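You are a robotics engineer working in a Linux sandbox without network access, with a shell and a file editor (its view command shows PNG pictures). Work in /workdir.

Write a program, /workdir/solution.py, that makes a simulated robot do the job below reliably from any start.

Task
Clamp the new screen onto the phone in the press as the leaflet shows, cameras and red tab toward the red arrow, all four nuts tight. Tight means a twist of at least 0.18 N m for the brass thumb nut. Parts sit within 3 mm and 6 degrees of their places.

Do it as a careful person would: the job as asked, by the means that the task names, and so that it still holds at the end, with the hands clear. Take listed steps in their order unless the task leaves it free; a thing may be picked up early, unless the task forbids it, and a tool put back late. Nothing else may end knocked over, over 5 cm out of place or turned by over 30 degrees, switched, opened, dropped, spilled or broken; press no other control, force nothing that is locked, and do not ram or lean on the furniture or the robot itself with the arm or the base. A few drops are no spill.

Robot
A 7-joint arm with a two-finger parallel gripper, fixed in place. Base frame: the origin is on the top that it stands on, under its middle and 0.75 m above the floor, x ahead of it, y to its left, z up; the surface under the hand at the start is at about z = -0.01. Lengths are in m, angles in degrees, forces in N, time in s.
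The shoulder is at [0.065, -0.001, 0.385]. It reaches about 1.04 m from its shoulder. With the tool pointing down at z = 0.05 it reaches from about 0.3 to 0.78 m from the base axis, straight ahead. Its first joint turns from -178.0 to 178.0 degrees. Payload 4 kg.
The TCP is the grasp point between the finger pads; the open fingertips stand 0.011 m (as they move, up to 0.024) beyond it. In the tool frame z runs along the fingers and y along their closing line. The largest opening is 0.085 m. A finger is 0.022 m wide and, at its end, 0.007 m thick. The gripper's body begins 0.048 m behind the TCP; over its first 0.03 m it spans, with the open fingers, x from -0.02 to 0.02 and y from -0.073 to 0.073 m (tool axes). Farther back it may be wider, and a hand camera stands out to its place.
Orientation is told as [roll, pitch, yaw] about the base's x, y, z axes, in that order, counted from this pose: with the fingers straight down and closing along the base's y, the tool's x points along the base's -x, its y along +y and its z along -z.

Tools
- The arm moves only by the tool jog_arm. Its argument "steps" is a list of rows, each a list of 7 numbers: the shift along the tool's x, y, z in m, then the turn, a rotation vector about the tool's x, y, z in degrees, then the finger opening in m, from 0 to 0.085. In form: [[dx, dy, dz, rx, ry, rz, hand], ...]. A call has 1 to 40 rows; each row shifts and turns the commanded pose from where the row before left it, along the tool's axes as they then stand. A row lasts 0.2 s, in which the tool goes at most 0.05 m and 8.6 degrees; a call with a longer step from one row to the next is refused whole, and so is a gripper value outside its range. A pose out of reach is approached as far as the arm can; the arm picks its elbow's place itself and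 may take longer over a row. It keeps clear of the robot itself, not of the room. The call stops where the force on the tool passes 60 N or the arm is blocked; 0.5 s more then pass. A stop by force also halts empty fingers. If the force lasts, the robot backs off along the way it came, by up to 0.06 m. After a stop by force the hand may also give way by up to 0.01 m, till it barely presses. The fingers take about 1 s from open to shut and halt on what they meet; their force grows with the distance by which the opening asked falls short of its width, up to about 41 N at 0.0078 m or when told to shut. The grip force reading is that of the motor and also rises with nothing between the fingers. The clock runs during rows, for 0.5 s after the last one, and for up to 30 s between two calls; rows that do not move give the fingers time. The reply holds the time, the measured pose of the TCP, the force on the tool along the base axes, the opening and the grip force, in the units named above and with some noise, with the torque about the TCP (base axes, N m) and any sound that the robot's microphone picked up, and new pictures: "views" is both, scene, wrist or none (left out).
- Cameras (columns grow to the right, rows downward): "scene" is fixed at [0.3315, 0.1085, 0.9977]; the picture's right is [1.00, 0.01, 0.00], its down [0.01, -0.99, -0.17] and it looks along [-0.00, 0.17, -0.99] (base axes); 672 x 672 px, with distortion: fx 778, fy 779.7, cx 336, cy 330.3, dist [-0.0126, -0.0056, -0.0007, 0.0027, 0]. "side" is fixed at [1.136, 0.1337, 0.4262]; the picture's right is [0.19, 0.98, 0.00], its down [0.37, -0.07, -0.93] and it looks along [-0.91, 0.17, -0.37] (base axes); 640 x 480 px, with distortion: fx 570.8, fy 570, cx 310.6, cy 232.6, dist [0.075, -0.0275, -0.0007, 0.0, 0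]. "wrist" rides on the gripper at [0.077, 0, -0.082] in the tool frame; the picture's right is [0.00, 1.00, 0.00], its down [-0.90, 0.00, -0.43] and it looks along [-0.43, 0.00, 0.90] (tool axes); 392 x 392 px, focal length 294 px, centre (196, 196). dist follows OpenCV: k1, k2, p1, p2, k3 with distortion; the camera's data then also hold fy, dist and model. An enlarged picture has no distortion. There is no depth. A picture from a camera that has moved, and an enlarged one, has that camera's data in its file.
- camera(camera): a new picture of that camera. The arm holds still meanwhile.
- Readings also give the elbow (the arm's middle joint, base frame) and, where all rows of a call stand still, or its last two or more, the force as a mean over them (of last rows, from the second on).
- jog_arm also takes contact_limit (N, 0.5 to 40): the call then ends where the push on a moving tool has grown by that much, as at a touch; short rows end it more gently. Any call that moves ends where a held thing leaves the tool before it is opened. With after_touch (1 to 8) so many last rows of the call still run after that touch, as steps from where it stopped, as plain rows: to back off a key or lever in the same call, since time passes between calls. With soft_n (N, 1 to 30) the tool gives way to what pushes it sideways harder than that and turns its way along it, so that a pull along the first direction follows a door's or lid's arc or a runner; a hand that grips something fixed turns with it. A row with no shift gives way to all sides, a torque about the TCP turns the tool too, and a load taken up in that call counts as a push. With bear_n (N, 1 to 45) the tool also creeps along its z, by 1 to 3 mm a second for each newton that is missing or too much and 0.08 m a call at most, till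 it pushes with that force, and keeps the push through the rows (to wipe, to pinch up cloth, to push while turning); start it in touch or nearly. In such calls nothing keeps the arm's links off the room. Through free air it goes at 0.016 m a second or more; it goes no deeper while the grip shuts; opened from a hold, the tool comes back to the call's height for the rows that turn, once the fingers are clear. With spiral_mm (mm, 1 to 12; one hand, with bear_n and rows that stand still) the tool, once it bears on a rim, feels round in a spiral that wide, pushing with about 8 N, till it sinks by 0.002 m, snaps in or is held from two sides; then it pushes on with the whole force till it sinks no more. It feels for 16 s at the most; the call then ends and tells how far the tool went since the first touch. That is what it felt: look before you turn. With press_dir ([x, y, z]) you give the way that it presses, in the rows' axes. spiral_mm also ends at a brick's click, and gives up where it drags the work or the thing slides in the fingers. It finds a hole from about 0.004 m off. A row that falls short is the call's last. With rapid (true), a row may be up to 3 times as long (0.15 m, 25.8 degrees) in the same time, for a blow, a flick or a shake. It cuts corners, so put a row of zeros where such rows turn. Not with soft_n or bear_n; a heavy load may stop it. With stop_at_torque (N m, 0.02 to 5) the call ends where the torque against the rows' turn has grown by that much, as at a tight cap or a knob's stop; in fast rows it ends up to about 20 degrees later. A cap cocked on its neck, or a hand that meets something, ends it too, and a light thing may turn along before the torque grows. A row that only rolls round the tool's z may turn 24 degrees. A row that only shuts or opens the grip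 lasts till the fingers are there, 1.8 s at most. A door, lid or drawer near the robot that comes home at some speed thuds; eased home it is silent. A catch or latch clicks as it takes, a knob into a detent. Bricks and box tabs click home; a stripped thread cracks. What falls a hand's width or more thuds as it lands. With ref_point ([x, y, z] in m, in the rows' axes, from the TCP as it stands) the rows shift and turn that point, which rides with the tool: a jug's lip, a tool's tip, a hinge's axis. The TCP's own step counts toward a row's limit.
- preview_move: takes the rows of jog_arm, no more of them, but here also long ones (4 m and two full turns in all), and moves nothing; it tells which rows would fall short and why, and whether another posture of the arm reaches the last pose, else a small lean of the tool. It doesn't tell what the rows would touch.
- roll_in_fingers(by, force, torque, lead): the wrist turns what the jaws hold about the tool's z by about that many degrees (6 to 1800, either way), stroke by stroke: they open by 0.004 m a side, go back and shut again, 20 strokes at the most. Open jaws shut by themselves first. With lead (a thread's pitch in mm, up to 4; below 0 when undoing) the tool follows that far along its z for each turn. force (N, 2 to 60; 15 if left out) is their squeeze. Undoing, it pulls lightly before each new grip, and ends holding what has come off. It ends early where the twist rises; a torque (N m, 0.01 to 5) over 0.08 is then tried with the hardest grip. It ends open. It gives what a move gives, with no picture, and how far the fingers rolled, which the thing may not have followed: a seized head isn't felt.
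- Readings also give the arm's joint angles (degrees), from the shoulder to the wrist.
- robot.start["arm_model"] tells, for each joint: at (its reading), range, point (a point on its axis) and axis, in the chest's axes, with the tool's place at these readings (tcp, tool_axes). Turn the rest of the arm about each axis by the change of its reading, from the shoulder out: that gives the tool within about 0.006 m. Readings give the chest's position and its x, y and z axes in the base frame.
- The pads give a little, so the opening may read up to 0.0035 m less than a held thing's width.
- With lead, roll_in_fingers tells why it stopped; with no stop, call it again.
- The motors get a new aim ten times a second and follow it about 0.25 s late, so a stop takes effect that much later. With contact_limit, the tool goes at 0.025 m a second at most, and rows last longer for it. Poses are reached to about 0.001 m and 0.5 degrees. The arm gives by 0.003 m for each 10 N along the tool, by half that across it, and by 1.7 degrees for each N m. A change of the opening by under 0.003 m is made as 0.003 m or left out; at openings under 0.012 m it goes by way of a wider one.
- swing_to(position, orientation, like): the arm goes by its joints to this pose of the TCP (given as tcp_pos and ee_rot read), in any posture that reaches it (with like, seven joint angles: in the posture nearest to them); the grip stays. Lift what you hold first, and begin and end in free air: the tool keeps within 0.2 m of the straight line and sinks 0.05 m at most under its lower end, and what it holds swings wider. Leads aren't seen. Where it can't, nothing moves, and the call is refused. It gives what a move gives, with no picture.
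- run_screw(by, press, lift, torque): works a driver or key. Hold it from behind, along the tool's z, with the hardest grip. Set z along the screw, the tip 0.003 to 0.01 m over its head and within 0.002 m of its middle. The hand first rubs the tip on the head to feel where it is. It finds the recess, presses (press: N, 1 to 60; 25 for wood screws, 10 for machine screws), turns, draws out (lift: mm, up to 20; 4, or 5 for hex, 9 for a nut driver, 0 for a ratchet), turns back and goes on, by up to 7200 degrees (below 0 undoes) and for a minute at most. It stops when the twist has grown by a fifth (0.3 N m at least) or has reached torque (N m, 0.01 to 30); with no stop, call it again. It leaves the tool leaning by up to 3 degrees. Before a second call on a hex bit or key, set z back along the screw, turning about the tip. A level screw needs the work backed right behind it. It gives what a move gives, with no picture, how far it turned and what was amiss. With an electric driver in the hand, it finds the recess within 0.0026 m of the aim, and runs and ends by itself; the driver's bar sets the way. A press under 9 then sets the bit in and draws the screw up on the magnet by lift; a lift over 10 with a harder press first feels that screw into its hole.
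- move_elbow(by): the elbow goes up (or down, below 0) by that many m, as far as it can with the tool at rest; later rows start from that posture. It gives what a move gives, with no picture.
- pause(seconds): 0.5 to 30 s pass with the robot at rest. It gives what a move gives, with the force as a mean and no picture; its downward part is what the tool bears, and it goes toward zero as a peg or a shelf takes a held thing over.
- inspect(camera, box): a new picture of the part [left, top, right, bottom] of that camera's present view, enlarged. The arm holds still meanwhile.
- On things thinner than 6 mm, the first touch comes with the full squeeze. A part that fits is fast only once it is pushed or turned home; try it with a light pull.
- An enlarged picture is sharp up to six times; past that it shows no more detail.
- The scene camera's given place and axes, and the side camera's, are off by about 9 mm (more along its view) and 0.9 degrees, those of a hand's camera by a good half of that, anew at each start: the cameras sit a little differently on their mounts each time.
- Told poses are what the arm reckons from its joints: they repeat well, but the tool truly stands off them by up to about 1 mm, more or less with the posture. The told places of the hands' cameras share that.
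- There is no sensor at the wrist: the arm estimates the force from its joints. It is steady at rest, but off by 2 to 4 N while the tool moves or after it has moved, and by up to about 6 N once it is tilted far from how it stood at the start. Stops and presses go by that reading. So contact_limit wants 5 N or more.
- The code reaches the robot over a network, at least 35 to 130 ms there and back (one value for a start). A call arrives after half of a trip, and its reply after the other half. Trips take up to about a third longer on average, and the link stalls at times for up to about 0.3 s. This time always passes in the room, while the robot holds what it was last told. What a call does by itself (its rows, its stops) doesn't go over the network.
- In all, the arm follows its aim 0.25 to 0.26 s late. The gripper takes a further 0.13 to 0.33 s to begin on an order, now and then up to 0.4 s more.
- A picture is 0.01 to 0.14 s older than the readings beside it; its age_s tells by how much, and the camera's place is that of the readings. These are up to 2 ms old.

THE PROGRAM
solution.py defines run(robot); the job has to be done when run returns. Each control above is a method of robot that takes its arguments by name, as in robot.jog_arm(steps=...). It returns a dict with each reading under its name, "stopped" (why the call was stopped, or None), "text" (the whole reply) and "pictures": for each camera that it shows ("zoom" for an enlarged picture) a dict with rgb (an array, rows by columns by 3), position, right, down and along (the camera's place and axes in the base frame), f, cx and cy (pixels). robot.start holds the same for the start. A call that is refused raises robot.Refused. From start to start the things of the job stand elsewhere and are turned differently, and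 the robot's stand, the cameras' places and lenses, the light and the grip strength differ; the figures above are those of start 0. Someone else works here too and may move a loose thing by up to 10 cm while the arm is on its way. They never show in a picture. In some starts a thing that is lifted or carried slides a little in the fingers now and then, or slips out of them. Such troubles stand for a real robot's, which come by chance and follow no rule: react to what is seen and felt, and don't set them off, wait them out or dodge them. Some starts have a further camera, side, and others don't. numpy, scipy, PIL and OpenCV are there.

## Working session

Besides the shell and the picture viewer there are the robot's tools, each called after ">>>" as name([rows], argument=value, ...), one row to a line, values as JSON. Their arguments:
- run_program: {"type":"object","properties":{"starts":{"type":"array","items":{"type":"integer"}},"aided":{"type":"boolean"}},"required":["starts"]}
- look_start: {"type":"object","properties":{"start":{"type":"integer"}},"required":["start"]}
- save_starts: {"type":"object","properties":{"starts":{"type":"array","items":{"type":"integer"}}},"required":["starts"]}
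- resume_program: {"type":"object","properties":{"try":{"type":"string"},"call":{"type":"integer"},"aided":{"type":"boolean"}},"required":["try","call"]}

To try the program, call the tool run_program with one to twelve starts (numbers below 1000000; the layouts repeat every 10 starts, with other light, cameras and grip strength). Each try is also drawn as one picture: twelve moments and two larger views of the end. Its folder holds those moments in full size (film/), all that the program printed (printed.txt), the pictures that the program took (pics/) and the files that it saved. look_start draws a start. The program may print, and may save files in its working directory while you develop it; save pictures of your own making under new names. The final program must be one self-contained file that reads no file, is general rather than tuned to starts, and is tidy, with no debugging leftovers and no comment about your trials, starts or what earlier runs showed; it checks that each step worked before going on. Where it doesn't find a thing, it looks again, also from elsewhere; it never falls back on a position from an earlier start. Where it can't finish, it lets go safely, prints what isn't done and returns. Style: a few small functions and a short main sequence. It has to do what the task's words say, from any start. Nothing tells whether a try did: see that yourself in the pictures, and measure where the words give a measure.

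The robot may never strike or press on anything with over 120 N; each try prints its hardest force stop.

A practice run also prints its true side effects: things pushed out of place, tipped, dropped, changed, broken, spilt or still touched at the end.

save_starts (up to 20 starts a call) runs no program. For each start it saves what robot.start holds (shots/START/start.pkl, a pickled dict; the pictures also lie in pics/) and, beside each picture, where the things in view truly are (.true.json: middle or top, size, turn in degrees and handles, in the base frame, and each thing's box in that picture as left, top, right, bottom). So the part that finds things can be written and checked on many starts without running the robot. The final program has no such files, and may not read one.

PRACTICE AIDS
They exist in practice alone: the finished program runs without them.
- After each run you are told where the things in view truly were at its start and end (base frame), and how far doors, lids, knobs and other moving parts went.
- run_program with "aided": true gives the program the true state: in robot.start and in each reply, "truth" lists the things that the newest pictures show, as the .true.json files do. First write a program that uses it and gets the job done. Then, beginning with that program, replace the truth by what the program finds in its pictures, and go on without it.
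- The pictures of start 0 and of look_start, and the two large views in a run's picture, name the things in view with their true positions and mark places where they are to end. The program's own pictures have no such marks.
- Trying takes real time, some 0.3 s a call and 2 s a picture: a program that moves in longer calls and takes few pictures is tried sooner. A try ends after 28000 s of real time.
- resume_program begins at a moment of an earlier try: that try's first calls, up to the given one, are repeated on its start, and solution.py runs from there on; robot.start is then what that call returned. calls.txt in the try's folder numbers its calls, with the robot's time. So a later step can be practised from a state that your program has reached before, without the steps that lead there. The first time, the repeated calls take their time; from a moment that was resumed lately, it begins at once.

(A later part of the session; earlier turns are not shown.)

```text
  mv [ 0.307  -0.118   0.1497] -43 True [-0.3  0.8 -0.2] [-0.2  0.1  0. ] [-39.  28. -17. 137.  28.  18. -46.] 43.2
  mv [ 0.244  -0.185   0.1497] -43 True [ 0.4 -0.2  0.3] [ 0.  -0.  -0.1] [-60.  28. -19. 139.  31.  17. -30.] 45.2
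  mv [ 0.244 -0.185  0.057] -43 True [ 0.  -0.6  0.6] [ 0.2 -0.1 -0.1] [-40.  46.   7. 142.  37.  -9. -34.] 46.4
  mv [ 0.244  -0.185   0.1497] -43 True [ 0.1 -0.8 -0.6] [ 0.   0.1 -0.1] [-60.  27. -19. 139.  32.  17. -31.] 47.8
  mv [ 0.183  -0.249   0.1497] -43 True [ 0.5 -0.2  0.5] [ 0.2 -0.  -0.1] [-82.  29. -24. 136.  35.  20. -15.] 48.9
  mv [ 0.414  -0.107   0.1497] -135 True [ 0.  -0.4  0.2] [-0.   0.2  0.2] [ -13.   33.    5.  120.   -6.   27. -112.] 52.7
  mv [ 0.234  -0.363   0.1497] 45 True [-0.5  0.4  0. ] [-0.2  0.4 -0.1] [-97.  46. -48. 113.  50.  44.  64.] 58.0
  mv [ 0.313  -0.364   0.1497] 45 True [-0.   0.6 -0.1] [ 0.  -0.2  0.2] [-85.  49. -48. 105.  49.  49.  58.] 59.0
  mv [ 0.364  -0.423   0.1497] 45 True [-0.3 -0.   0.6] [ 0.1 -0.1  0.2] [-80.  56. -47.  88.  46.  57.  64.] 60.0
  mv [ 0.614  -0.328   0.1497] -38 True [ 0.  -0.1 -0.6] [ 0.2 -0.   0. ] [-41.  62. -27.  56.  26.  66. -21.] 62.9
  mv [ 0.614 -0.328  0.06 ] -38 True [ 0.1  0.1 -0.4] [0.  0.1 0. ] [-41.  70. -26.  58.  29.  58. -23.] 64.2
  mv [ 0.614  -0.328   0.1497] -38 True [-0.3  0.3 -0.2] [-0.1  0.2  0. ] [-41.  62. -27.  57.  26.  66. -21.] 65.4
  mv [ 0.581  -0.371   0.1497] -38 True [ 0.2 -0.7 -0.5] [ 0.1  0.2 -0. ] [-47.  62. -28.  58.  27.  66. -17.] 66.3
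  mv [ 0.581 -0.371  0.06 ] -38 True [-0.2  0.3  0.4] [-0.1  0.1  0. ] [-46.  69. -25.  59.  28.  57. -18.] 67.8
  mv [ 0.581  -0.371   0.1497] -38 True [ 0.4 -0.2  0.8] [-0.1  0.2  0.1] [-47.  62. -28.  58.  27.  66. -17.] 69.7
  mv [ 0.532  -0.434   0.1497] -38 True [-0.2  0.   0.6] [-0.1  0.1  0.1] [-54.  62. -28.  57.  27.  66. -10.] 71.5
  mv [ 0.532 -0.434  0.06 ] -38 True [ 0.2  0.3 -0.7] [-0.1 -0.1 -0. ] [-53.  70. -26.  58.  29.  58. -11.] 73.5
  mv [ 0.532  -0.434   0.1497] -38 True [-0.1  0.2  0.4] [-0.1 -0.1 -0. ] [-53.  62. -27.  57.  26.  66.  -9.] 74.7
  mv [ 0.479  -0.504   0.1497] -38 True [-0.3 -0.1  0. ] [ 0.2 -0.2 -0.1] [-61.  65. -29.  52.  28.  69.  -1.] 76.0
  mv [ 0.479 -0.504  0.056] -38 True [ 0.4 -0.4 -0.3] [ 0.1 -0.2 -0.1] [-60.  72. -26.  53.  28.  60.  -2.] 77.3
  mv [ 0.479  -0.504   0.1497] -38 True [-0.1  0.1  0.1] [ 0.2 -0.  -0.1] [-61.  64. -29.  52.  28.  69.  -1.] 78.5

start 6: the program ran to its end; ended at 78 s after 64 calls; force stops 0; side effects: none; picture: runs/009_start6/film.png
truly, at the start (base frame, m): black rubber cushion middle [0.12, 0.431, 0.003], turned 9.0 degrees; screenless phone middle [0.134, 0.34, 0.004], turned 9.0 degrees; new screen middle [0.147, 0.253, 0.002], turned 9.0 degrees; orange silicone pad middle [0.566, 0.229, 0.003], turned 8.0 degrees; pressure plate middle [0.554, 0.316, 0.005], turned 8.0 degrees; red clamp bar middle [0.543, 0.396, 0.005], turned 8.0 degrees; red clamp bar middle [0.536, 0.449, 0.005], turned 8.0 degrees; brass thumb nut middle [0.301, 0.151, -0.002], turned 125.0 degrees; brass thumb nut middle [0.411, 0.457, -0.002], turned -74.0 degrees; brass thumb nut middle [0.326, 0.222, -0.002], turned -63.0 degrees; brass thumb nut middle [0.419, 0.199, -0.002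], turned 46.0 degrees; screen press leaflet middle [0.332, 0.615, 0.123], turned -2.0 degrees; grey phone mat middle [0.134, 0.342, -0.005], turned 9.0 degrees; grey press parts mat middle [0.552, 0.332, -0.005], turned 8.0 degrees
truly, at the end (base frame, m): black rubber cushion middle [0.12, 0.431, 0.003], turned 9.0 degrees; screenless phone middle [0.134, 0.34, 0.004], turned 9.0 degrees; new screen middle [0.147, 0.253, 0.002], turned 9.0 degrees; orange silicone pad middle [0.566, 0.229, 0.003], turned 8.0 degrees; pressure plate middle [0.554, 0.316, 0.005], turned 8.0 degrees; red clamp bar middle [0.543, 0.396, 0.005], turned 8.0 degrees; red clamp bar middle [0.536, 0.449, 0.005], turned 8.0 degrees; brass thumb nut middle [0.301, 0.151, -0.002], turned 125.0 degrees; brass thumb nut middle [0.411, 0.457, -0.002], turned -74.0 degrees; brass thumb nut middle [0.326, 0.222, -0.002], turned -63.0 degrees; brass thumb nut middle [0.419, 0.199, -0.002], turned 46.0 degrees; grey press parts mat middle [0.552, 0.332, -0.005], turned 8.0 degrees; sleeved phone middle [0.748, 0.228, -0.001], turned 90.0 degrees; wall charger middle [0.747, 0.342, 0.001], turned 0.0 degrees; steel label block middle [0.75, 0.451, 0.016], turned 0.0 degrees; screen press leaflet middle [0.332, 0.615, 0.123], turned -2.0 degrees
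9 True [-0.5  0.2  0.5] [-0.1  0.1 -0.1] [ 82.  39.  -0. 108.   1.  33. -74.] 40.9
  mv [0.12  0.431 0.045] 9 True [-0.4  0.5  0.4] [ 0.   0.1 -0. ] [ 82.  51.  -0. 109.   0.  20. -73.] 42.2
  mv [0.12   0.431  0.1396] 9 True [-0.6  0.3 -0.8] [ 0.1 -0.1  0. ] [ 82.  39.  -0. 108.   0.  33. -73.] 43.4
  mv [0.134  0.34   0.1396] 9 True [0.  1.  0.4] [ 0.1 -0.3  0. ] [ 76.  33.  -1. 125.   0.  22. -69.] 44.5
  mv [0.134 0.34  0.047] 9 True [0.4 0.2 0.3] [-0.1 -0.3 -0. ] [ 77.  48.  -0. 125.   0.   7. -68.] 45.8
  mv [0.134  0.34   0.1396] 9 True [-0.1 -0.7 -0.6] [ 0.1 -0.2  0. ] [ 77.  33.   0. 125.  -0.  23. -68.] 47.0
  mv [0.147  0.253  0.1396] 9 True [-0.2  0.3  0.5] [ 0.2  0.3 -0. ] [ 71.  28.  -0. 140.   1.  12. -63.] 48.2
  mv [0.301  0.151  0.1396] 88 True [-0.3  0.3 -0.4] [-0.   0.1  0. ] [ 12.  32. -26. 136.  43.  20.  13.] 50.8
  mv [0.326  0.222  0.1396] 88 True [ 0.9 -0.4  0.2] [ 0.  -0.2  0.2] [ 19.  37. -29. 124.  38.  28.  11.] 51.8
  mv [0.411  0.457  0.1396] -92 True [0.  0.5 0.4] [-0.1  0.1 -0.4] [ 24.  72. -70.  75.  67.  76. 176.] 57.0
  mv [0.419  0.199  0.1396] 88 True [-0.1  0.4 -0.3] [-0.1 -0.1  0.1] [  3.  44. -39. 112.  43.  40.  19.] 62.3
  mv [0.536  0.449  0.1396] 8 True [-0.2 -1.1 -0.2] [-0.2 -0.2  0.2] [ 36.  64. -19.  53.  18.  66. -45.] 65.1
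  mv [0.536 0.449 0.05 ] 8 True [-0.7 -0.3 -0.3] [-0.1 -0.1 -0. ] [ 36.  71. -19.  54.  21.  58. -46.] 66.5
  mv [0.536  0.449  0.1396] 8 True [-0.2  0.4  0.3] [ 0.1  0.2 -0. ] [ 36.  63. -19.  54.  19.  66. -45.] 67.7
  mv [0.543  0.396  0.1396] 8 True [-0.4 -0.2  0.1] [ 0.2  0.2 -0. ] [ 31.  59. -19.  63.  19.  60. -42.] 68.7
  mv [0.543 0.396 0.05 ] 8 True [ 0.5 -0.5  0.7] [ 0.1  0.2 -0. ] [ 31.  67. -18.  64.  22.  52. -44.] 69.9
  mv [0.543  0.396  0.1396] 8 True [-0.3  0.1  0.5] [ 0.1  0.2 -0. ] [ 31.  59. -20.  63.  20.  60. -43.] 71.1
  mv [0.554  0.316  0.1396] 8 True [ 0.5 -0.6 -1.1] [ 0.1  0.1 -0.1] [ 23.  55. -20.  74.  20.  55. -38.] 72.3
  mv [0.554 0.316 0.05 ] 8 True [-0.  -0.4  0. ] [-0.1  0.  -0.1] [ 24.  63. -18.  74.  22.  46. -40.] 73.5
  mv [0.554  0.316  0.1396] 8 True [0.  0.5 0.3] [ 0.  -0.  -0.1] [ 22.  55. -20.  74.  20.  55. -38.] 74.7
  mv [0.566  0.229  0.1396] 8 True [-0.3 -0.6  0. ] [ 0.2 -0.  -0.2] [ 13.  52. -21.  82.  21.  50. -32.] 75.9
  mv [0.566 0.229 0.046] 8 True [-0.1  0.4  0.2] [-0.  -0.1 -0.1] [ 15.  61. -17.  82.  24.  41. -33.] 77.1
  mv [0.566  0.229  0.1396] 8 True [-0.  -0.4 -0.6] [ 0.   0.1 -0.1] [ 13.  52. -21.  82.  22.  51. -32.] 78.3

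start 17: the program ran to its end; ended at 89 s after 71 calls; force stops 0; side effects: none; picture: runs/009_start17/film.png
truly, at the start (base frame, m): black rubber cushion middle [0.151, 0.435, 0.003], turned -19.0 degrees; screenless phone middle [0.122, 0.348, 0.004], turned -19.0 degrees; new screen middle [0.094, 0.264, 0.002], turned -19.0 degrees; orange silicone pad middle [0.533, 0.204, 0.003], turned -5.0 degrees; pressure plate middle [0.541, 0.292, 0.005], turned -5.0 degrees; red clamp bar middle [0.548, 0.372, 0.005], turned -5.0 degrees; red clamp bar middle [0.553, 0.425, 0.005], turned -5.0 degrees; brass thumb nut middle [0.406, 0.22, -0.002], turned -87.0 degrees; brass thumb nut middle [0.288, 0.234, -0.002], turned 153.0 degrees; brass thumb nut middle [0.412, 0.151, -0.002], turned -64.0 degrees; brass thumb nut middle [0.349, 0.148, -0.002], turned 5.0 degrees; grey press parts mat middle [0.542, 0.308, -0.005], turned -5.0 degrees; screen press leaflet middle [0.347, 0.619, 0.123], turned -1.0 degrees; return label middle [0.75, 0.434, 0.043], turned 0.0 degrees; wall charger middle [0.747, 0.342, 0.001], turned 0.0 degrees
truly, at the end (base frame, m): black rubber cushion middle [0.151, 0.435, 0.003], turned -19.0 degrees; screenless phone middle [0.122, 0.348, 0.004], turned -19.0 degrees; new screen middle [0.094, 0.264, 0.002], turned -19.0 degrees; orange silicone pad middle [0.533, 0.204, 0.003], turned -5.0 degrees; pressure plate middle [0.541, 0.292, 0.005], turned -5.0 degrees; red clamp bar middle [0.548, 0.372, 0.005], turned -5.0 degrees; red clamp bar middle [0.553, 0.425, 0.005], turned -5.0 degrees; brass thumb nut middle [0.406, 0.22, -0.002], turned -87.0 degrees; brass thumb nut middle [0.288, 0.234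, -0.002], turned 153.0 degrees; brass thumb nut middle [0.412, 0.151, -0.002], turned -64.0 degrees; brass thumb nut middle [0.349, 0.148, -0.002], turned 5.0 degrees; grey press parts mat middle [0.542, 0.308, -0.005], turned -5.0 degrees; return label middle [0.75, 0.434, 0.043], turned 0.0 degrees; steel label block middle [0.75, 0.451, 0.016], turned 0.0 degrees; wall charger middle [0.747, 0.342, 0.001], turned 0.0 degrees; screen press leaflet middle [0.347, 0.619, 0.123], turned -1.0 degrees
truly, parts that move: teal mailer left inner wall turns from 90 (shut) to 0 (open) degrees: 0 at the start, 0 to 0 on the way, 0 at the end
 0. ] [ 0.1  0.1 -0. ] [  83.   28.    1.  140.   -2.   12. -100.] 52.1
  mv [0.122  0.348  0.1399] -19 True [-0.3  0.3 -0.3] [ 0.1  0.1 -0.1] [ 81.  33.   1. 124.  -2.  23. -97.] 54.3
  mv [0.122 0.348 0.047] -19 True [-0.   1.2  0.4] [-0.1  0.1 -0.1] [ 80.  48.   1. 125.  -3.   8. -96.] 55.6
  mv [0.122  0.348  0.1399] -19 True [-0.2  0.8 -0.4] [ 0.2 -0.  -0.1] [ 80.  33.   0. 124.   0.  23. -99.] 57.0
  mv [0.151  0.435  0.1399] -19 True [0.4 0.2 0. ] [-0.1  0.1 -0.1] [ 78.  40.   0. 106.  -0.  34. -97.] 58.2
  mv [0.151 0.435 0.045] -19 True [-0.8  0.7  0.3] [ 0.   0.1 -0.1] [ 79.  52.   1. 107.  -1.  21. -96.] 59.5
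  mv [0.151  0.435  0.1399] -19 True [ 0.5  0.5 -0.2] [ 0.2  0.1 -0.1] [ 79.  39.   1. 107.  -1.  34. -96.] 60.9
  mv [0.288  0.234  0.1399] 90 True [-0.9 -0.4  0.2] [ 0.2  0.1 -0. ] [ 24.  35. -30. 128.  40.  26.   5.] 64.3
  mv [0.349  0.148  0.1399] 90 True [-0.5 -0.9  0.8] [0.3 0.2 0.2] [  4.  36. -31. 128.  42.  26.  22.] 65.6
  mv [0.406  0.22   0.1399] 90 True [ 0.4 -0.6  0.5] [0.3 0.  0.3] [ 10.  42. -33. 112.  38.  37.  23.] 67.1
  mv [0.412  0.151  0.1399] 90 True [-0.4  0.6 -0.3] [ 0.1  0.1 -0.3] [ -0.  40. -33. 117.  39.  34.  30.] 68.2
  mv [0.533  0.204  0.1399] -5 True [-0.5  0.4  0.7] [ 0.1 -0.2  0.1] [ 17.  46. -10.  91.  10.  44. -37.] 71.4
  mv [0.533 0.204 0.046] -5 True [0.6 0.4 0.1] [-0.3 -0.   0. ] [ 19.  56.  -7.  92.  12.  33. -38.] 72.8
  mv [0.533  0.204  0.1399] -5 True [1.  0.  0.4] [-0.3 -0.   0.1] [ 17.  46. -10.  91.  11.  44. -37.] 75.0
  mv [0.541  0.292  0.1399] -5 True [0.8 0.3 0.4] [-0.2 -0.   0. ] [ 26.  51. -10.  80.  10.  50. -44.] 76.2
  mv [0.541 0.292 0.05 ] -5 True [-0.1 -0.5  0.3] [-0.1 -0.   0. ] [ 27.  60.  -8.  81.  11.  40. -44.] 77.9
  mv [0.541  0.292  0.1399] -5 True [-0.2  0.7  0.2] [ 0. -0.  0.] [ 26.  51.  -9.  80.   9.  50. -43.] 79.2
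  mv [0.548  0.372  0.1399] -5 True [ 0.3  0.9 -0.3] [-0.3 -0.   0. ] [ 33.  57.  -8.  66.   8.  58. -47.] 80.4
  mv [0.548 0.372 0.05 ] -5 True [-0.2 -0.5 -1.2] [ 0.1  0.2 -0. ] [ 33.  64.  -8.  67.  10.  49. -49.] 82.6
  mv [0.548  0.372  0.1399] -5 True [ 0.4  0.1 -0.6] [ 0.2  0.2 -0. ] [ 33.  56.  -9.  67.   9.  57. -48.] 83.9
  mv [0.553  0.425  0.1399] -5 True [0.4 0.5 0. ] [-0.1  0.1  0. ] [ 37.  62.  -8.  55.   8.  64. -50.] 85.0
  mv [0.553 0.425 0.05 ] -5 True [ 0.1 -0.3 -0.5] [ 0.1  0.1 -0. ] [ 38.  69.  -7.  56.   8.  56. -50.] 86.5
  mv [0.553  0.425  0.1399] -5 True [-0.2 -0.3  0.6] [ 0.1  0.1 -0. ] [ 38.  62.  -8.  55.   8.  64. -50.] 88.6

start 8: the program ran to its end; ended at 92 s after 64 calls; force stops 0; side effects: none; picture: runs/009_start8/film.png
truly, at the start (base frame, m): black rubber cushion middle [0.277, -0.107, 0.013], turned -48.0 degrees; screenless phone middle [0.209, -0.169, 0.014], turned -48.0 degrees; new screen middle [0.144, -0.228, 0.012], turned -48.0 degrees; orange silicone pad middle [0.464, -0.519, 0.013], turned -41.0 degrees; pressure plate middle [0.523, -0.453, 0.015], turned -41.0 degrees; red clamp bar middle [0.576, -0.393, 0.015], turned -41.0 degrees; red clamp bar middle [0.611, -0.353, 0.015], turned -41.0 degrees; brass thumb nut middle [0.281, -0.308, 0.008], turned -128.0 degrees; brass thumb nut middle [0.423, -0.121, 0.008], turned 112.0 degrees; brass thumb nut middle [0.484, -0.203, 0.008], turned 64.0 degrees; brass thumb nut middle [0.34, -0.383, 0.008], turned -3.0 degrees; yellow scrap dish middle [-0.125, -0.45, 0.018], turned 45.0 degrees
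truly, at the end (base frame, m): black rubber cushion middle [0.277, -0.107, 0.013], turned -48.0 degrees; screenless phone middle [0.209, -0.169, 0.014], turned -48.0 degrees; new screen middle [0.144, -0.228, 0.012], turned -48.0 degrees; orange silicone pad middle [0.464, -0.519, 0.013], turned -41.0 degrees; pressure plate middle [0.523, -0.453, 0.015], turned -41.0 degrees; red clamp bar middle [0.576, -0.393, 0.015], turned -41.0 degrees; red clamp bar middle [0.611, -0.353, 0.015], turned -41.0 degrees; brass thumb nut middle [0.281, -0.308, 0.008], turned -128.0 degrees; brass thumb nut middle [0.423, -0.121, 0.008], turned 112.0 degrees; brass thumb nut middle [0.484, -0.203, 0.008], turned 64.0 degrees; brass thumb nut middle [0.34, -0.383, 0.008], turned -3.0 degrees; grey press parts mat middle [0.533, -0.441, 0.005], turned -41.0 degrees; sleeved phone middle [0.619, -0.651, 0.009], turned 45.0 degrees; wall charger middle [0.699, -0.569, 0.011], turned -45.0 degrees; return label middle [0.766, -0.506, 0.053], turned -45.0 degrees; steel label block middle [0.778, -0.494, 0.026], turned -45.0 degrees
truly, parts that move: curing button slides from 0 (shut) to 2 (open) mm: -0 at the start, -0 to -0 on the way, -0 at the end
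.1
  mv [ 0.277 -0.107  0.055] -48 True [-1.  -0.2  0.1] [ 0.1 -0.1  0.2] [-29.  47.  -3. 145. -10. -12. -11.] 44.2
  mv [ 0.277 -0.107  0.15 ] -48 True [-0.4 -0.3 -0.7] [-0.1 -0.1 -0.2] [-20.  25.   9. 143. -16.  13.  -4.] 45.6
  mv [ 0.209 -0.169  0.15 ] -48 True [ 0.4  0.5 -0.3] [-0.1 -0.2 -0.3] [-77.  30. -37. 145.  59.  20. -61.] 48.2
  mv [ 0.209 -0.169  0.057] -48 False [  2.4   0.2 -62.7] [-0.1 -0.6 -0.2] [-96.  74. -86. 145.  83.  75. -96.] 50.5
  mv [ 0.209 -0.169  0.15 ] -48 True [-0.4 -0.2 -0.1] [-0.   0.2  0.3] [-98.  69. -91. 145.  77.  74. -94.] 51.3
  mv [ 0.144 -0.228  0.15 ] -48 True [-0.3  0.   0.4] [0.2 0.1 0.3] [-119.   73.  -94.  142.   77.   79.  -70.] 52.5
  mv [ 0.423 -0.121  0.15 ] -138 True [0.1 0.5 0.5] [-0.4  0.1 -0.2] [ -62.   87. -100.  116.   83.   97.  167.] 59.9
  mv [ 0.281 -0.308  0.15 ] 42 True [-0.5  0.3 -0.2] [0.1 0.1 0.3] [-99.  78. -91. 117.  79.  86.  24.] 65.2
  mv [ 0.484 -0.203  0.15 ] -138 False [13.4  3.1  0.3] [-0.1  0.1 10.4] [ -65.   92. -104.  101.   90.  105.  176.] 70.3
  mv [ 0.34  -0.383  0.15 ] 42 True [0.  0.1 0.6] [-0.1 -0.   0.3] [-93.  83. -93.  98.  83.  92.  35.] 75.3
  mv [ 0.611 -0.353  0.15 ] -41 True [-0.   0.3 -0.1] [0.1 0.  0.1] [-54.  82. -84.  52.  80.  90. -39.] 78.2
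  mv [ 0.611 -0.353  0.06 ] -41 True [-0.4 -0.8 -0.4] [-0.2  0.2 -0.1] [-54.  90. -83.  54.  86.  84. -40.] 79.4
  mv [ 0.611 -0.353  0.15 ] -41 True [ 0.  -0.3 -0.5] [-0.2  0.3 -0.1] [-54.  82. -85.  52.  81.  91. -39.] 80.8
  mv [ 0.576 -0.393  0.15 ] -41 True [-0.3 -0.2 -0.3] [ 0.2 -0.  -0.2] [-59.  82. -85.  54.  80.  90. -35.] 81.8
  mv [ 0.576 -0.393  0.06 ] -41 True [ 0.7 -0.4 -0.4] [ 0.1 -0.1 -0.1] [-60.  90. -83.  55.  85.  84. -36.] 83.0
  mv [ 0.576 -0.393  0.15 ] -41 True [-0.9 -0.8  0.4] [ 0.2 -0.  -0.1] [-59.  82. -86.  54.  81.  91. -35.] 84.2
  mv [ 0.523 -0.453  0.15 ] -41 True [ 0.1 -0.1  0.2] [ 0.3 -0.1 -0.1] [-66.  82. -86.  54.  81.  91. -28.] 85.4
  mv [ 0.523 -0.453  0.06 ] -41 True [ 0.   0.4 -0.4] [-0.3  0.1 -0.1] [-67.  90. -83.  56.  86.  84. -30.] 86.6
  mv [ 0.523 -0.453  0.15 ] -41 True [ 0.  -0.1 -1.1] [-0.2  0.2 -0.1] [-66.  82. -85.  54.  81.  91. -28.] 88.0
  mv [ 0.464 -0.519  0.15 ] -41 True [-0.3  0.3 -0.3] [-0.   0.1  0.2] [-73.  82. -85.  51.  81.  91. -19.] 89.2
  mv [ 0.464 -0.519  0.056] -41 True [-0.3 -0.7 -0.1] [ 0.  -0.   0.2] [-73.  90. -83.  52.  86.  84. -20.] 90.4
  mv [ 0.464 -0.519  0.15 ] -41 True [-0.5  0.2  0.3] [-0.   0.2  0.2] [-73.  83. -86.  51.  82.  92. -19.] 91.7

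start 9: the program ran to its end; ended at 76 s after 64 calls; force stops 0; side effects: none; picture: runs/009_start9/film.png
truly, at the start (base frame, m): black rubber cushion middle [0.319, -0.068, 0.013], turned -32.0 degrees; screenless phone middle [0.27, -0.146, 0.014], turned -32.0 degrees; new screen middle [0.224, -0.221, 0.012], turned -32.0 degrees; orange silicone pad middle [0.439, -0.5, 0.013], turned -60.0 degrees; pressure plate middle [0.515, -0.457, 0.015], turned -60.0 degrees; red clamp bar middle [0.584, -0.417, 0.015], turned -60.0 degrees; red clamp bar middle [0.631, -0.39, 0.015], turned -60.0 degrees; brass thumb nut middle [0.473, -0.183, 0.008], turned 97.0 degrees; brass thumb nut middle [0.305, -0.314, 0.008], turned 154.0 degrees; brass thumb nut middle [0.354, -0.34, 0.008], turned 27.0 degrees; brass thumb nut middle [0.33, -0.411, 0.008], turned -62.0 degrees; screen press leaflet middle [0.642, -0.131, 0.133], turned -47.0 degrees; grey phone mat middle [0.271, -0.144, 0.005], turned -32.0 degrees
truly, at the end (base frame, m): black rubber cushion middle [0.319, -0.068, 0.013], turned -32.0 degrees; screenless phone middle [0.27, -0.146, 0.014], turned -32.0 degrees; new screen middle [0.224, -0.221, 0.012], turned -32.0 degrees; orange silicone pad middle [0.439, -0.5, 0.013], turned -60.0 degrees; pressure plate middle [0.515, -0.457, 0.015], turned -60.0 degrees; red clamp bar middle [0.584, -0.417, 0.015], turned -60.0 degrees; red clamp bar middle [0.631, -0.39, 0.015], turned -60.0 degrees; brass thumb nut middle [0.473, -0.183, 0.008], turned 97.0 degrees; brass thumb nut middle [0.305, -0.314, 0.008], turned 154.0 degrees; brass thumb nut middle [0.354, -0.34, 0.008], turned 27.0 degrees; brass thumb nut middle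 [0.33, -0.411, 0.008], turned -62.0 degrees; grey press parts mat middle [0.529, -0.449, 0.005], turned -60.0 degrees; return label middle [0.767, -0.506, 0.053], turned -45.0 degrees; steel label block middle [0.779, -0.494, 0.026], turned -45.0 degrees; wall charger middle [0.699, -0.569, 0.011], turned -45.0 degrees; screen press leaflet middle [0.642, -0.131, 0.133], turned -47.0 degrees
0.068  0.055] -32 True [-0.6  0.1 -0.3] [ 0.2 -0.1  0.1] [-17.  46.  -2. 140. -10.  -7.  -7.] 39.6
  mv [ 0.319  -0.068   0.1503] -32 True [-1.   0.6 -0.1] [0.4 0.1 0.1] [-12.  26.   4. 139.  -9.  15.  -8.] 40.8
  mv [ 0.27   -0.146   0.1503] -32 True [ 0.2 -0.  -0.4] [ 0.2 -0.1 -0.1] [-34.  25.   2. 141.  -4.  14.   8.] 42.0
  mv [ 0.27  -0.146  0.057] -32 True [-0.9 -0.  -0.2] [-0.  -0.2 -0.1] [-36.  46.  -1. 142.  -5.  -8.   8.] 43.2
  mv [ 0.27   -0.146   0.1503] -32 True [ 0.3 -0.1 -0.3] [ 0.  -0.  -0.1] [-33.  25.   2. 141.  -4.  14.   7.] 44.4
  mv [ 0.224  -0.221   0.1503] -32 True [-0.1  0.3 -0.3] [ 0.1 -0.1 -0.1] [-54.  26.  -0. 137.  -0.  17.  22.] 45.5
  mv [ 0.305  -0.314   0.1503] 45 True [-0.2  0.5 -0.7] [0.2 0.  0. ] [-67.  37. -22. 114.  24.  33.  74.] 48.1
  mv [ 0.473  -0.183   0.1503] -135 True [-1.3  0.6  0.1] [0.3 0.1 0.3] [ -3.  42.  31. 106. -31.  41. -84.] 53.3
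  mv [ 0.354  -0.34    0.1503] 45 True [ 0.1 -0.1  0.4] [ 0.   0.1 -0.2] [-63.  41. -21. 104.  22.  38.  75.] 58.5
  mv [ 0.33   -0.411   0.1503] 45 True [-0.4 -0.6  0. ] [0.1 0.3 0. ] [-71.  45. -22.  96.  22.  44.  84.] 59.5
  mv [ 0.439  -0.5     0.1503] -60 True [-0.2  0.5  0.6] [-0.1  0.1  0.3] [-50.  57.   6.  63.  -6.  61.  -4.] 63.0
  mv [ 0.439 -0.5    0.056] -60 True [ 0.7 -0.5 -0.6] [-0.1  0.2  0.1] [-50.  65.   6.  64.  -7.  51.  -3.] 64.2
  mv [ 0.439  -0.5     0.1503] -60 True [-0.1  0.2 -0.8] [-0.1  0.3  0.1] [-50.  57.   7.  63.  -6.  60.  -4.] 65.4
  mv [ 0.515  -0.457   0.1503] -60 True [0.5 0.4 0.1] [-0.3 -0.2  0.2] [-42.  60.   7.  56.  -7.  65. -11.] 66.5
  mv [ 0.515 -0.457  0.06 ] -60 True [-0.4  0.1  0.2] [-0.1 -0.2  0.2] [-42.  67.   7.  58.  -8.  56. -11.] 67.9
  mv [ 0.515  -0.457   0.1503] -60 True [-0.7 -0.   0. ] [ 0.  -0.  -0.3] [-42.  59.   7.  57.  -7.  64. -11.] 69.1
  mv [ 0.584  -0.417   0.1503] -60 True [-0.3 -0.2 -0.7] [-0.2  0.  -0.3] [-36.  63.   8.  48.  -7.  69. -18.] 70.0
  mv [ 0.584 -0.417  0.06 ] -60 True [ 0.4 -0.8 -0.4] [ 0.  -0.  -0.3] [-36.  70.   8.  49.  -8.  61. -17.] 71.2
  mv [ 0.584  -0.417   0.1503] -60 True [0.2 0.3 0.2] [ 0.  -0.   0.2] [-36.  63.   8.  48.  -8.  69. -18.] 72.4
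  mv [ 0.631  -0.39    0.1503] -60 True [ 0.3  0.1 -0.7] [-0.2 -0.   0.2] [-32.  68.   8.  38.  -8.  75. -23.] 73.4
  mv [ 0.631 -0.39   0.06 ] -60 True [-0.1 -0.3  0.6] [ 0.  -0.1  0.2] [-32.  74.   8.  40.  -9.  66. -22.] 74.7
  mv [ 0.631  -0.39    0.1503] -60 True [-0.1 -0.2 -0.6] [ 0.  -0.   0.2] [-32.  68.   8.  38.  -8.  75. -23.] 75.9
```

```bash
cd /workdir; ls; ls src runs | head -80; wc -l src/*; cat src/a_geometry.py src/b_models.py
```

```text
arm0.py
arm1.py
ba0.py
dev.py
gather.py
pics
runs
shots
solution.py
src
start0
t_model.py
t_press.py
v
runs:
002_start0
003_start0
004_start0
005_start0
006_start0
007_start0
008_start0
009_start0
009_start1
009_start17
009_start2
009_start3
009_start4
009_start5
009_start6
009_start8
009_start9

src:
a_geometry.py
b_models.py
c_vision.py
e_arm.py
f_press.py
   65 src/a_geometry.py
   37 src/b_models.py
  117 src/c_vision.py
   97 src/e_arm.py
   87 src/f_press.py
  403 total
"""Clamp a new screen onto a phone in the screen press.

Poses are 4 x 4 matrices in the base frame. A thing's frame has its origin in the middle of
its top face, z up and x along its length; the press's x points away from its red arrow.
"""
from dataclasses import dataclass

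import cv2
import numpy as np
from scipy.optimize import least_squares
from scipy.spatial.transform import Rotation

MM = 0.001
inv = np.linalg.inv


class Trouble(Exception):
    """A step could not be done."""


# ---------------------------------------------------------------- poses

def frame(x=0.0, y=0.0, z=0.0, yaw=0.0, pitch=0.0, roll=0.0):
    pose = np.eye(4)
    pose[:3, :3] = Rotation.from_euler("xyz", [roll, pitch, yaw], degrees=True).as_matrix()
    pose[:3, 3] = x, y, z
    return pose


DOWNWARD = frame(roll=180)      # the tool over a thing, with the hand camera on its +x side


def carry(pose, points):
    return np.asarray(points) @ pose[:3, :3].T + pose[:3, 3]


def wrap(angle):
    return (angle + 180) % 360 - 180


def yaw_of(pose):
    return np.degrees(np.arctan2(pose[1, 0], pose[0, 0]))


def tilt_of(pose):
    return np.degrees(np.arccos(min(1.0, abs(pose[2, 2]))))


def apart(a, b):
    """Level distance between two poses."""
    return np.hypot(*(a[:2, 3] - b[:2, 3]))


def at_height(pose, z):
    moved = pose.copy()
    moved[2, 3] = z
    return moved


def raised(pose, by):
    return at_height(pose, pose[2, 3] + by)


def levelled(pose):
    return frame(*pose[:3, 3], yaw_of(pose))


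# ---------------------------------------------------------------- shapes of the things

def line(start, end, z=0.0, walled=True, spacing=2.5):
    """Edge points (x, y, z in m, outward normal, has a side wall) from corners given in mm."""
    start, end = np.array(start, float), np.array(end, float)
    length = np.hypot(*(end - start))
    dx, dy = (end - start) / length
    count = max(2, round(length / spacing))
    return np.array([[*(start + (end - start) * (k + 0.5) / count) * MM, z * MM, dy, -dx, walled]
                     for k in range(count)])


def arc(x, y, radius, count, z=0.0, span=360, walled=False):
    angles = np.radians((np.arange(count) + 0.5) * span / count)
    return np.array([[(x + radius * c) * MM, (y + radius * s) * MM, z * MM, c, s, walled]
                     for c, s in zip(np.cos(angles), np.sin(angles))])


def mirrored(*edges):
    """A whole outline from its quarter."""
    quarter = np.vstack(edges)
    return np.vstack([quarter * [sx, sy, 1, sx, sy, 1] for sx in (1, -1) for sy in (1, -1)])


PRESS_EDGES = np.vstack([
    mirrored(line((89.7, 0), (89.7, 58), -1.7, spacing=5), line((84, 63.7), (0, 63.7), -1.7, spacing=5),
             line((67.5, 17), (67.5, 33), 25.9), line((66, 34.5), (50, 34.5), 25.9),
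             arc(81, 55, 4, 8, z=2.3, walled=True)),
    line((-71.9, -10), (-71.9, 10), walled=False), line((-73, 11.3), (-85, 1), walled=False),
    line((-85, -1), (-73, -11.3), walled=False)])
SLAB_EDGES = mirrored(line((62, 0), (62, 22)), arc(55, 22, 7, 6, span=90, walled=True),
                      line((55, 29), (0, 29)))
BAR_EDGES = mirrored(line((59, 0), (59, 8), spacing=1.5), line((58, 9), (0, 9)),
                     arc(48, 0, 4, 10, span=180))
NUT_EDGES = np.vstack([arc(0, 0, 12.8, 48), arc(0, 0, 3, 16)])
```

```bash
cd /workdir; cat src/c_vision.py src/e_arm.py
```

```text
# ---------------------------------------------------------------- pictures

class View:
    """A picture with its camera's pose, corrected by the error of the camera's mount."""

    def __init__(self, picture, mount=np.eye(4)):
        self.told = np.eye(4)
        self.told[:3] = np.column_stack([picture[k] for k in ("right", "down", "along", "position")])
        self.pose = self.told @ mount
        self.lens = np.array([[picture["f"], 0, picture["cx"]],
                              [0, picture.get("fy", picture["f"]), picture["cy"]], [0, 0, 1.0]])
        self.rgb = np.asarray(picture["rgb"], np.float32)
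        if picture.get("dist") is not None:
            self.rgb = cv2.undistort(self.rgb, self.lens, np.asarray(picture["dist"], float))

    def project(self, points):
        rays = carry(inv(self.pose), points) @ self.lens.T
        return rays[..., :2] / np.maximum(rays[..., 2:], 1e-6)

    def sample(self, pixels):
        """Colours at a 2-D array of pixels; NaN outside the picture."""
        return cv2.remap(self.rgb, pixels.astype(np.float32), None, cv2.INTER_LINEAR,
                         borderValue=(np.nan,) * 3)

    def plan(self, pose, half_x, half_y, step):
        """The plane of a pose as seen from straight above, and the places of its cells."""
        x, y = np.meshgrid(np.arange(-half_x, half_x + step / 2, step),
                           np.arange(-half_y, half_y + step / 2, step))
        places = carry(pose, np.dstack([x, y, np.zeros_like(x)]))
        return self.sample(self.project(places)), places


def is_red(rgb):
    return rgb[..., 0] > 1.9 * np.maximum(rgb[..., 1], rgb[..., 2]) + 10


def spot_press(view, height):
    """Rough pose of the press: a blue plate of the right size with a red arrow at one end."""
    step = 2 * MM
    rgb, places = view.plan(frame(*view.pose[:2, 3], height), 0.75, 0.75, step)
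    blueness = (rgb[..., 2] - rgb[..., 0]) / (rgb[..., 2] + rgb[..., 0] + 10)
    best, best_error = None, 0.3
    for threshold in (0.08, 0.15, 0.22):
        blue = cv2.morphologyEx(np.uint8(blueness > threshold), cv2.MORPH_OPEN, np.ones((2, 2)))
        for contour in cv2.findContours(blue, cv2.RETR_EXTERNAL, cv2.CHAIN_APPROX_SIMPLE)[0]:
            middle, sides, angle = cv2.minAreaRect(contour)
            length, width = max(sides) * step, min(sides) * step
            if not 0.14 < length < 0.22 or cv2.contourArea(contour) < 0.75 * sides[0] * sides[1]:
                continue
            scale = length / 0.180
            error = abs(scale - 1) + 2 * abs(width / scale / 0.128 - 1)
            centre = places[0, 0] + step * np.array([*middle, 0])
            centre = view.pose[:3, 3] + (centre - view.pose[:3, 3]) / scale
            for end in (0, 180):
                pose = frame(*centre, angle + end + 90 * (sides[0] < sides[1]))
                arrow = view.plan(pose @ frame(x=-0.077), 0.012, 0.014, MM)[0]
                if error < best_error and is_red(arrow).mean() > 0.04:
                    best, best_error = pose, error
    return best


def find_edges(view, pose, edges, reach):
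    """Look across each visible model edge, within reach (m), for the sharpest change of colour.

    Returns the model points, the picture's normals there, the pixels found and their contrast.
    """
    points = carry(pose, edges[:, :3])
    outward = edges[:, 3:5] @ pose[:3, :2].T
    facing = np.sum((view.pose[:3, 3] - points) * outward, axis=1) > 2 * MM
    pixels = view.project(points)
    along = view.project(points + MM * np.cross(pose[:3, 2], outward)) - pixels
    normals = along[:, ::-1] * [1, -1] / np.linalg.norm(along, axis=1, keepdims=True)
    span = max(3.0, reach * view.lens[0, 0] / np.linalg.norm(view.pose[:3, 3] - pose[:3, 3]))
    offsets = np.arange(-span - 1, span + 1.25, 0.5)
    across = pixels[:, None] + offsets[:, None] * normals[:, None]
    profile = np.mean([view.sample(across + k * along[:, None]) for k in (-0.6, 0, 0.6)], axis=0)
    contrast = np.linalg.norm(profile[:, 3:] - profile[:, :-3], axis=2)
    offsets = (offsets[3:] + offsets[:-3]) / 2
    use = np.isfinite(contrast).all(axis=1) & ~(facing & (edges[:, 5] > 0))
    contrast = contrast[use]
    peak = 1 + np.argmax((contrast * np.exp(-(offsets / span) ** 2))[:, 1:-1], axis=1)
    before, top, after = (contrast[np.arange(len(peak)), peak + k] for k in (-1, 0, 1))
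    shift = offsets[peak] + 0.5 * np.clip((after - before) / (4 * top - 2 * before - 2 * after + 1e-6), -1, 1)
    return edges[use, :3], normals[use], pixels[use] + shift[:, None] * normals[use], top


def nudged(pose, change):
    """A pose shifted (mm) and turned (degrees: yaw, pitch, roll) in its own frame."""
    return pose @ frame(*np.multiply(change[:3], MM), *change[3:])


def fit_outline(view, pose, edges, give, reaches=(4, 3, 2, 1.2, 0.8)):
    """Fit an outline to a picture; give says how far each of nudged's six values may stray.

    Returns the pose and the share of the visible outline that lies on an edge in the picture.
    """
    change, share = np.zeros(6), 0.0
    for reach in reaches:
        points, normals, found, contrast = find_edges(view, nudged(pose, change), edges, reach * MM)
        if len(points) < len(edges) / 4:
            return pose, 0.0
        pixel = np.linalg.norm(view.pose[:3, 3] - pose[:3, 3]) / view.lens[0, 0] / MM
        weight = np.minimum(contrast / 20, 1)

        def misses(change):
            seen = view.project(carry(nudged(pose, change), points))
            return np.sum((seen - found) * normals, axis=1) * pixel

        def residuals(change):
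            off = misses(change) / (reach / 3)
            return np.r_[weight * off / (1 + off ** 2) ** 0.4, change / give]

        change = least_squares(residuals, change, max_nfev=20).x
        share = np.mean((np.abs(misses(change)) < max(0.45, 0.6 * pixel)) & (contrast > 8))
    return nudged(pose, change), share


# ---------------------------------------------------------------- the arm

def fingertip_lead(opening):
    """How far the fingertips stand beyond the TCP; they swing forward as they close."""
    return np.sqrt(0.0575 ** 2 - (opening / 2 - 0.0055) ** 2) - 0.033


def bearing(pose):
    """Direction of a pose as seen from the arm's first joint."""
    return np.degrees(np.arctan2(pose[1, 3], pose[0, 3] - 0.06))


class Arm:
    """Moves by absolute poses and takes pictures with the hand camera."""

    def __init__(self, robot):
        self.robot = robot
        self.take(robot.start)
        self.aim = self.pose
        self.opening = 0.085
        self.camera = inv(self.pose) @ View(robot.start["pictures"]["wrist"]).told
        self.mount = np.eye(4)

    def take(self, reading):
        self.reading = reading
        roll, pitch, yaw = reading["ee_rot"]
        self.pose = frame(*reading["tcp_pos"], yaw, pitch, roll) @ frame(pitch=180)

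    def turn_to(self, goal):
        """The turn about the vertical that leads to goal, and the last joint's angle after it."""
        joint = self.reading["joint angles"][6] - (bearing(goal) - bearing(self.aim))
        end = wrap(joint + yaw_of(goal) - yaw_of(self.aim))
        return end - joint, end

    def rows(self, start, goal, step):
        turn = wrap(yaw_of(goal) - yaw_of(start))
        if abs(turn) > 20:
            turn = self.turn_to(goal)[0]
        lean = Rotation.from_matrix((inv(frame(yaw=turn) @ start) @ goal)[:3, :3]).as_rotvec()
        shift = goal[:3, 3] - start[:3, 3]
        count = 1 + int(max(np.linalg.norm(shift) / step, (abs(turn) + np.degrees(np.linalg.norm(lean))) / 8))
        rows, last = [], start
        for share in np.arange(1, count + 1) / count:
            pose = frame(yaw=turn * share) @ start
            pose[:3, :3] = pose[:3, :3] @ Rotation.from_rotvec(lean * share).as_matrix()
            pose[:3, 3] = start[:3, 3] + shift * share
            row, last = inv(last) @ pose, pose
            rows.append([*row[:3, 3].tolist(),
                         *Rotation.from_matrix(row[:3, :3]).as_rotvec(degrees=True).tolist(), self.opening])
        return rows

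    def jog(self, rows, **options):
        for first in range(0, len(rows), 40):
            self.take(self.robot.jog_arm(steps=rows[first:first + 40], views="none", **options))
            if self.reading["stopped"]:
                break

    def move(self, *goals, step=0.04, rest=0, **options):
        """Go through the poses in straight lines; true if the last one was reached."""
        legs = zip((self.aim, *goals), goals)
        rows = [row for start, goal in legs for row in self.rows(start, goal, step)]
        self.jog(rows + [[0.0] * 6 + [self.opening]] * rest, **options)
        stopped = self.reading["stopped"]
        aim = at_height(goals[-1], self.pose[2, 3]) if stopped else goals[-1]
        miss = inv(aim) @ self.pose
        shift, turn = miss[:3, 3], Rotation.from_matrix(miss[:3, :3]).as_rotvec(degrees=True)
        on_course = np.linalg.norm(shift) < 4 * MM and np.linalg.norm(turn) < 2
        self.aim = aim @ frame(*0.3 * shift, *0.3 * turn[::-1]) if on_course else self.pose
        return on_course and not stopped

    def lower(self, goal, step=4 * MM, force=6):
        """Go down gently; true if nothing was in the way."""
        return self.move(goal, step=step, contact_limit=force)

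    def grip(self, opening):
        self.opening = opening
        self.jog([[0.0] * 6 + [opening]])

    def view(self):
        return View(self.robot.camera(camera="wrist")["pictures"]["wrist"], self.mount)

    def close_view(self, points):
        """An enlarged picture of the part of the view that holds the points."""
        lens = self.robot.start["pictures"]["wrist"]
        rays = carry(inv(self.pose @ self.camera @ self.mount), points)
        pixels = rays[:, :2] / rays[:, 2:] * lens["f"] + [lens["cx"], lens["cy"]]
        full = len(lens["rgb"])
        side = np.clip(np.ptp(pixels, axis=0).max(), full / 6, full - 2)
        corner = np.clip((pixels.min(axis=0) + pixels.max(axis=0) - side) / 2, 0, full - side)
        box = [int(value) for value in (*corner, *(corner + side))]
        return View(self.robot.inspect(camera="wrist", box=box)["pictures"]["zoom"], self.mount)

    def pose_in(self, view):
        """The tool's pose when a picture was taken."""
        return view.told @ inv(self.camera)
```

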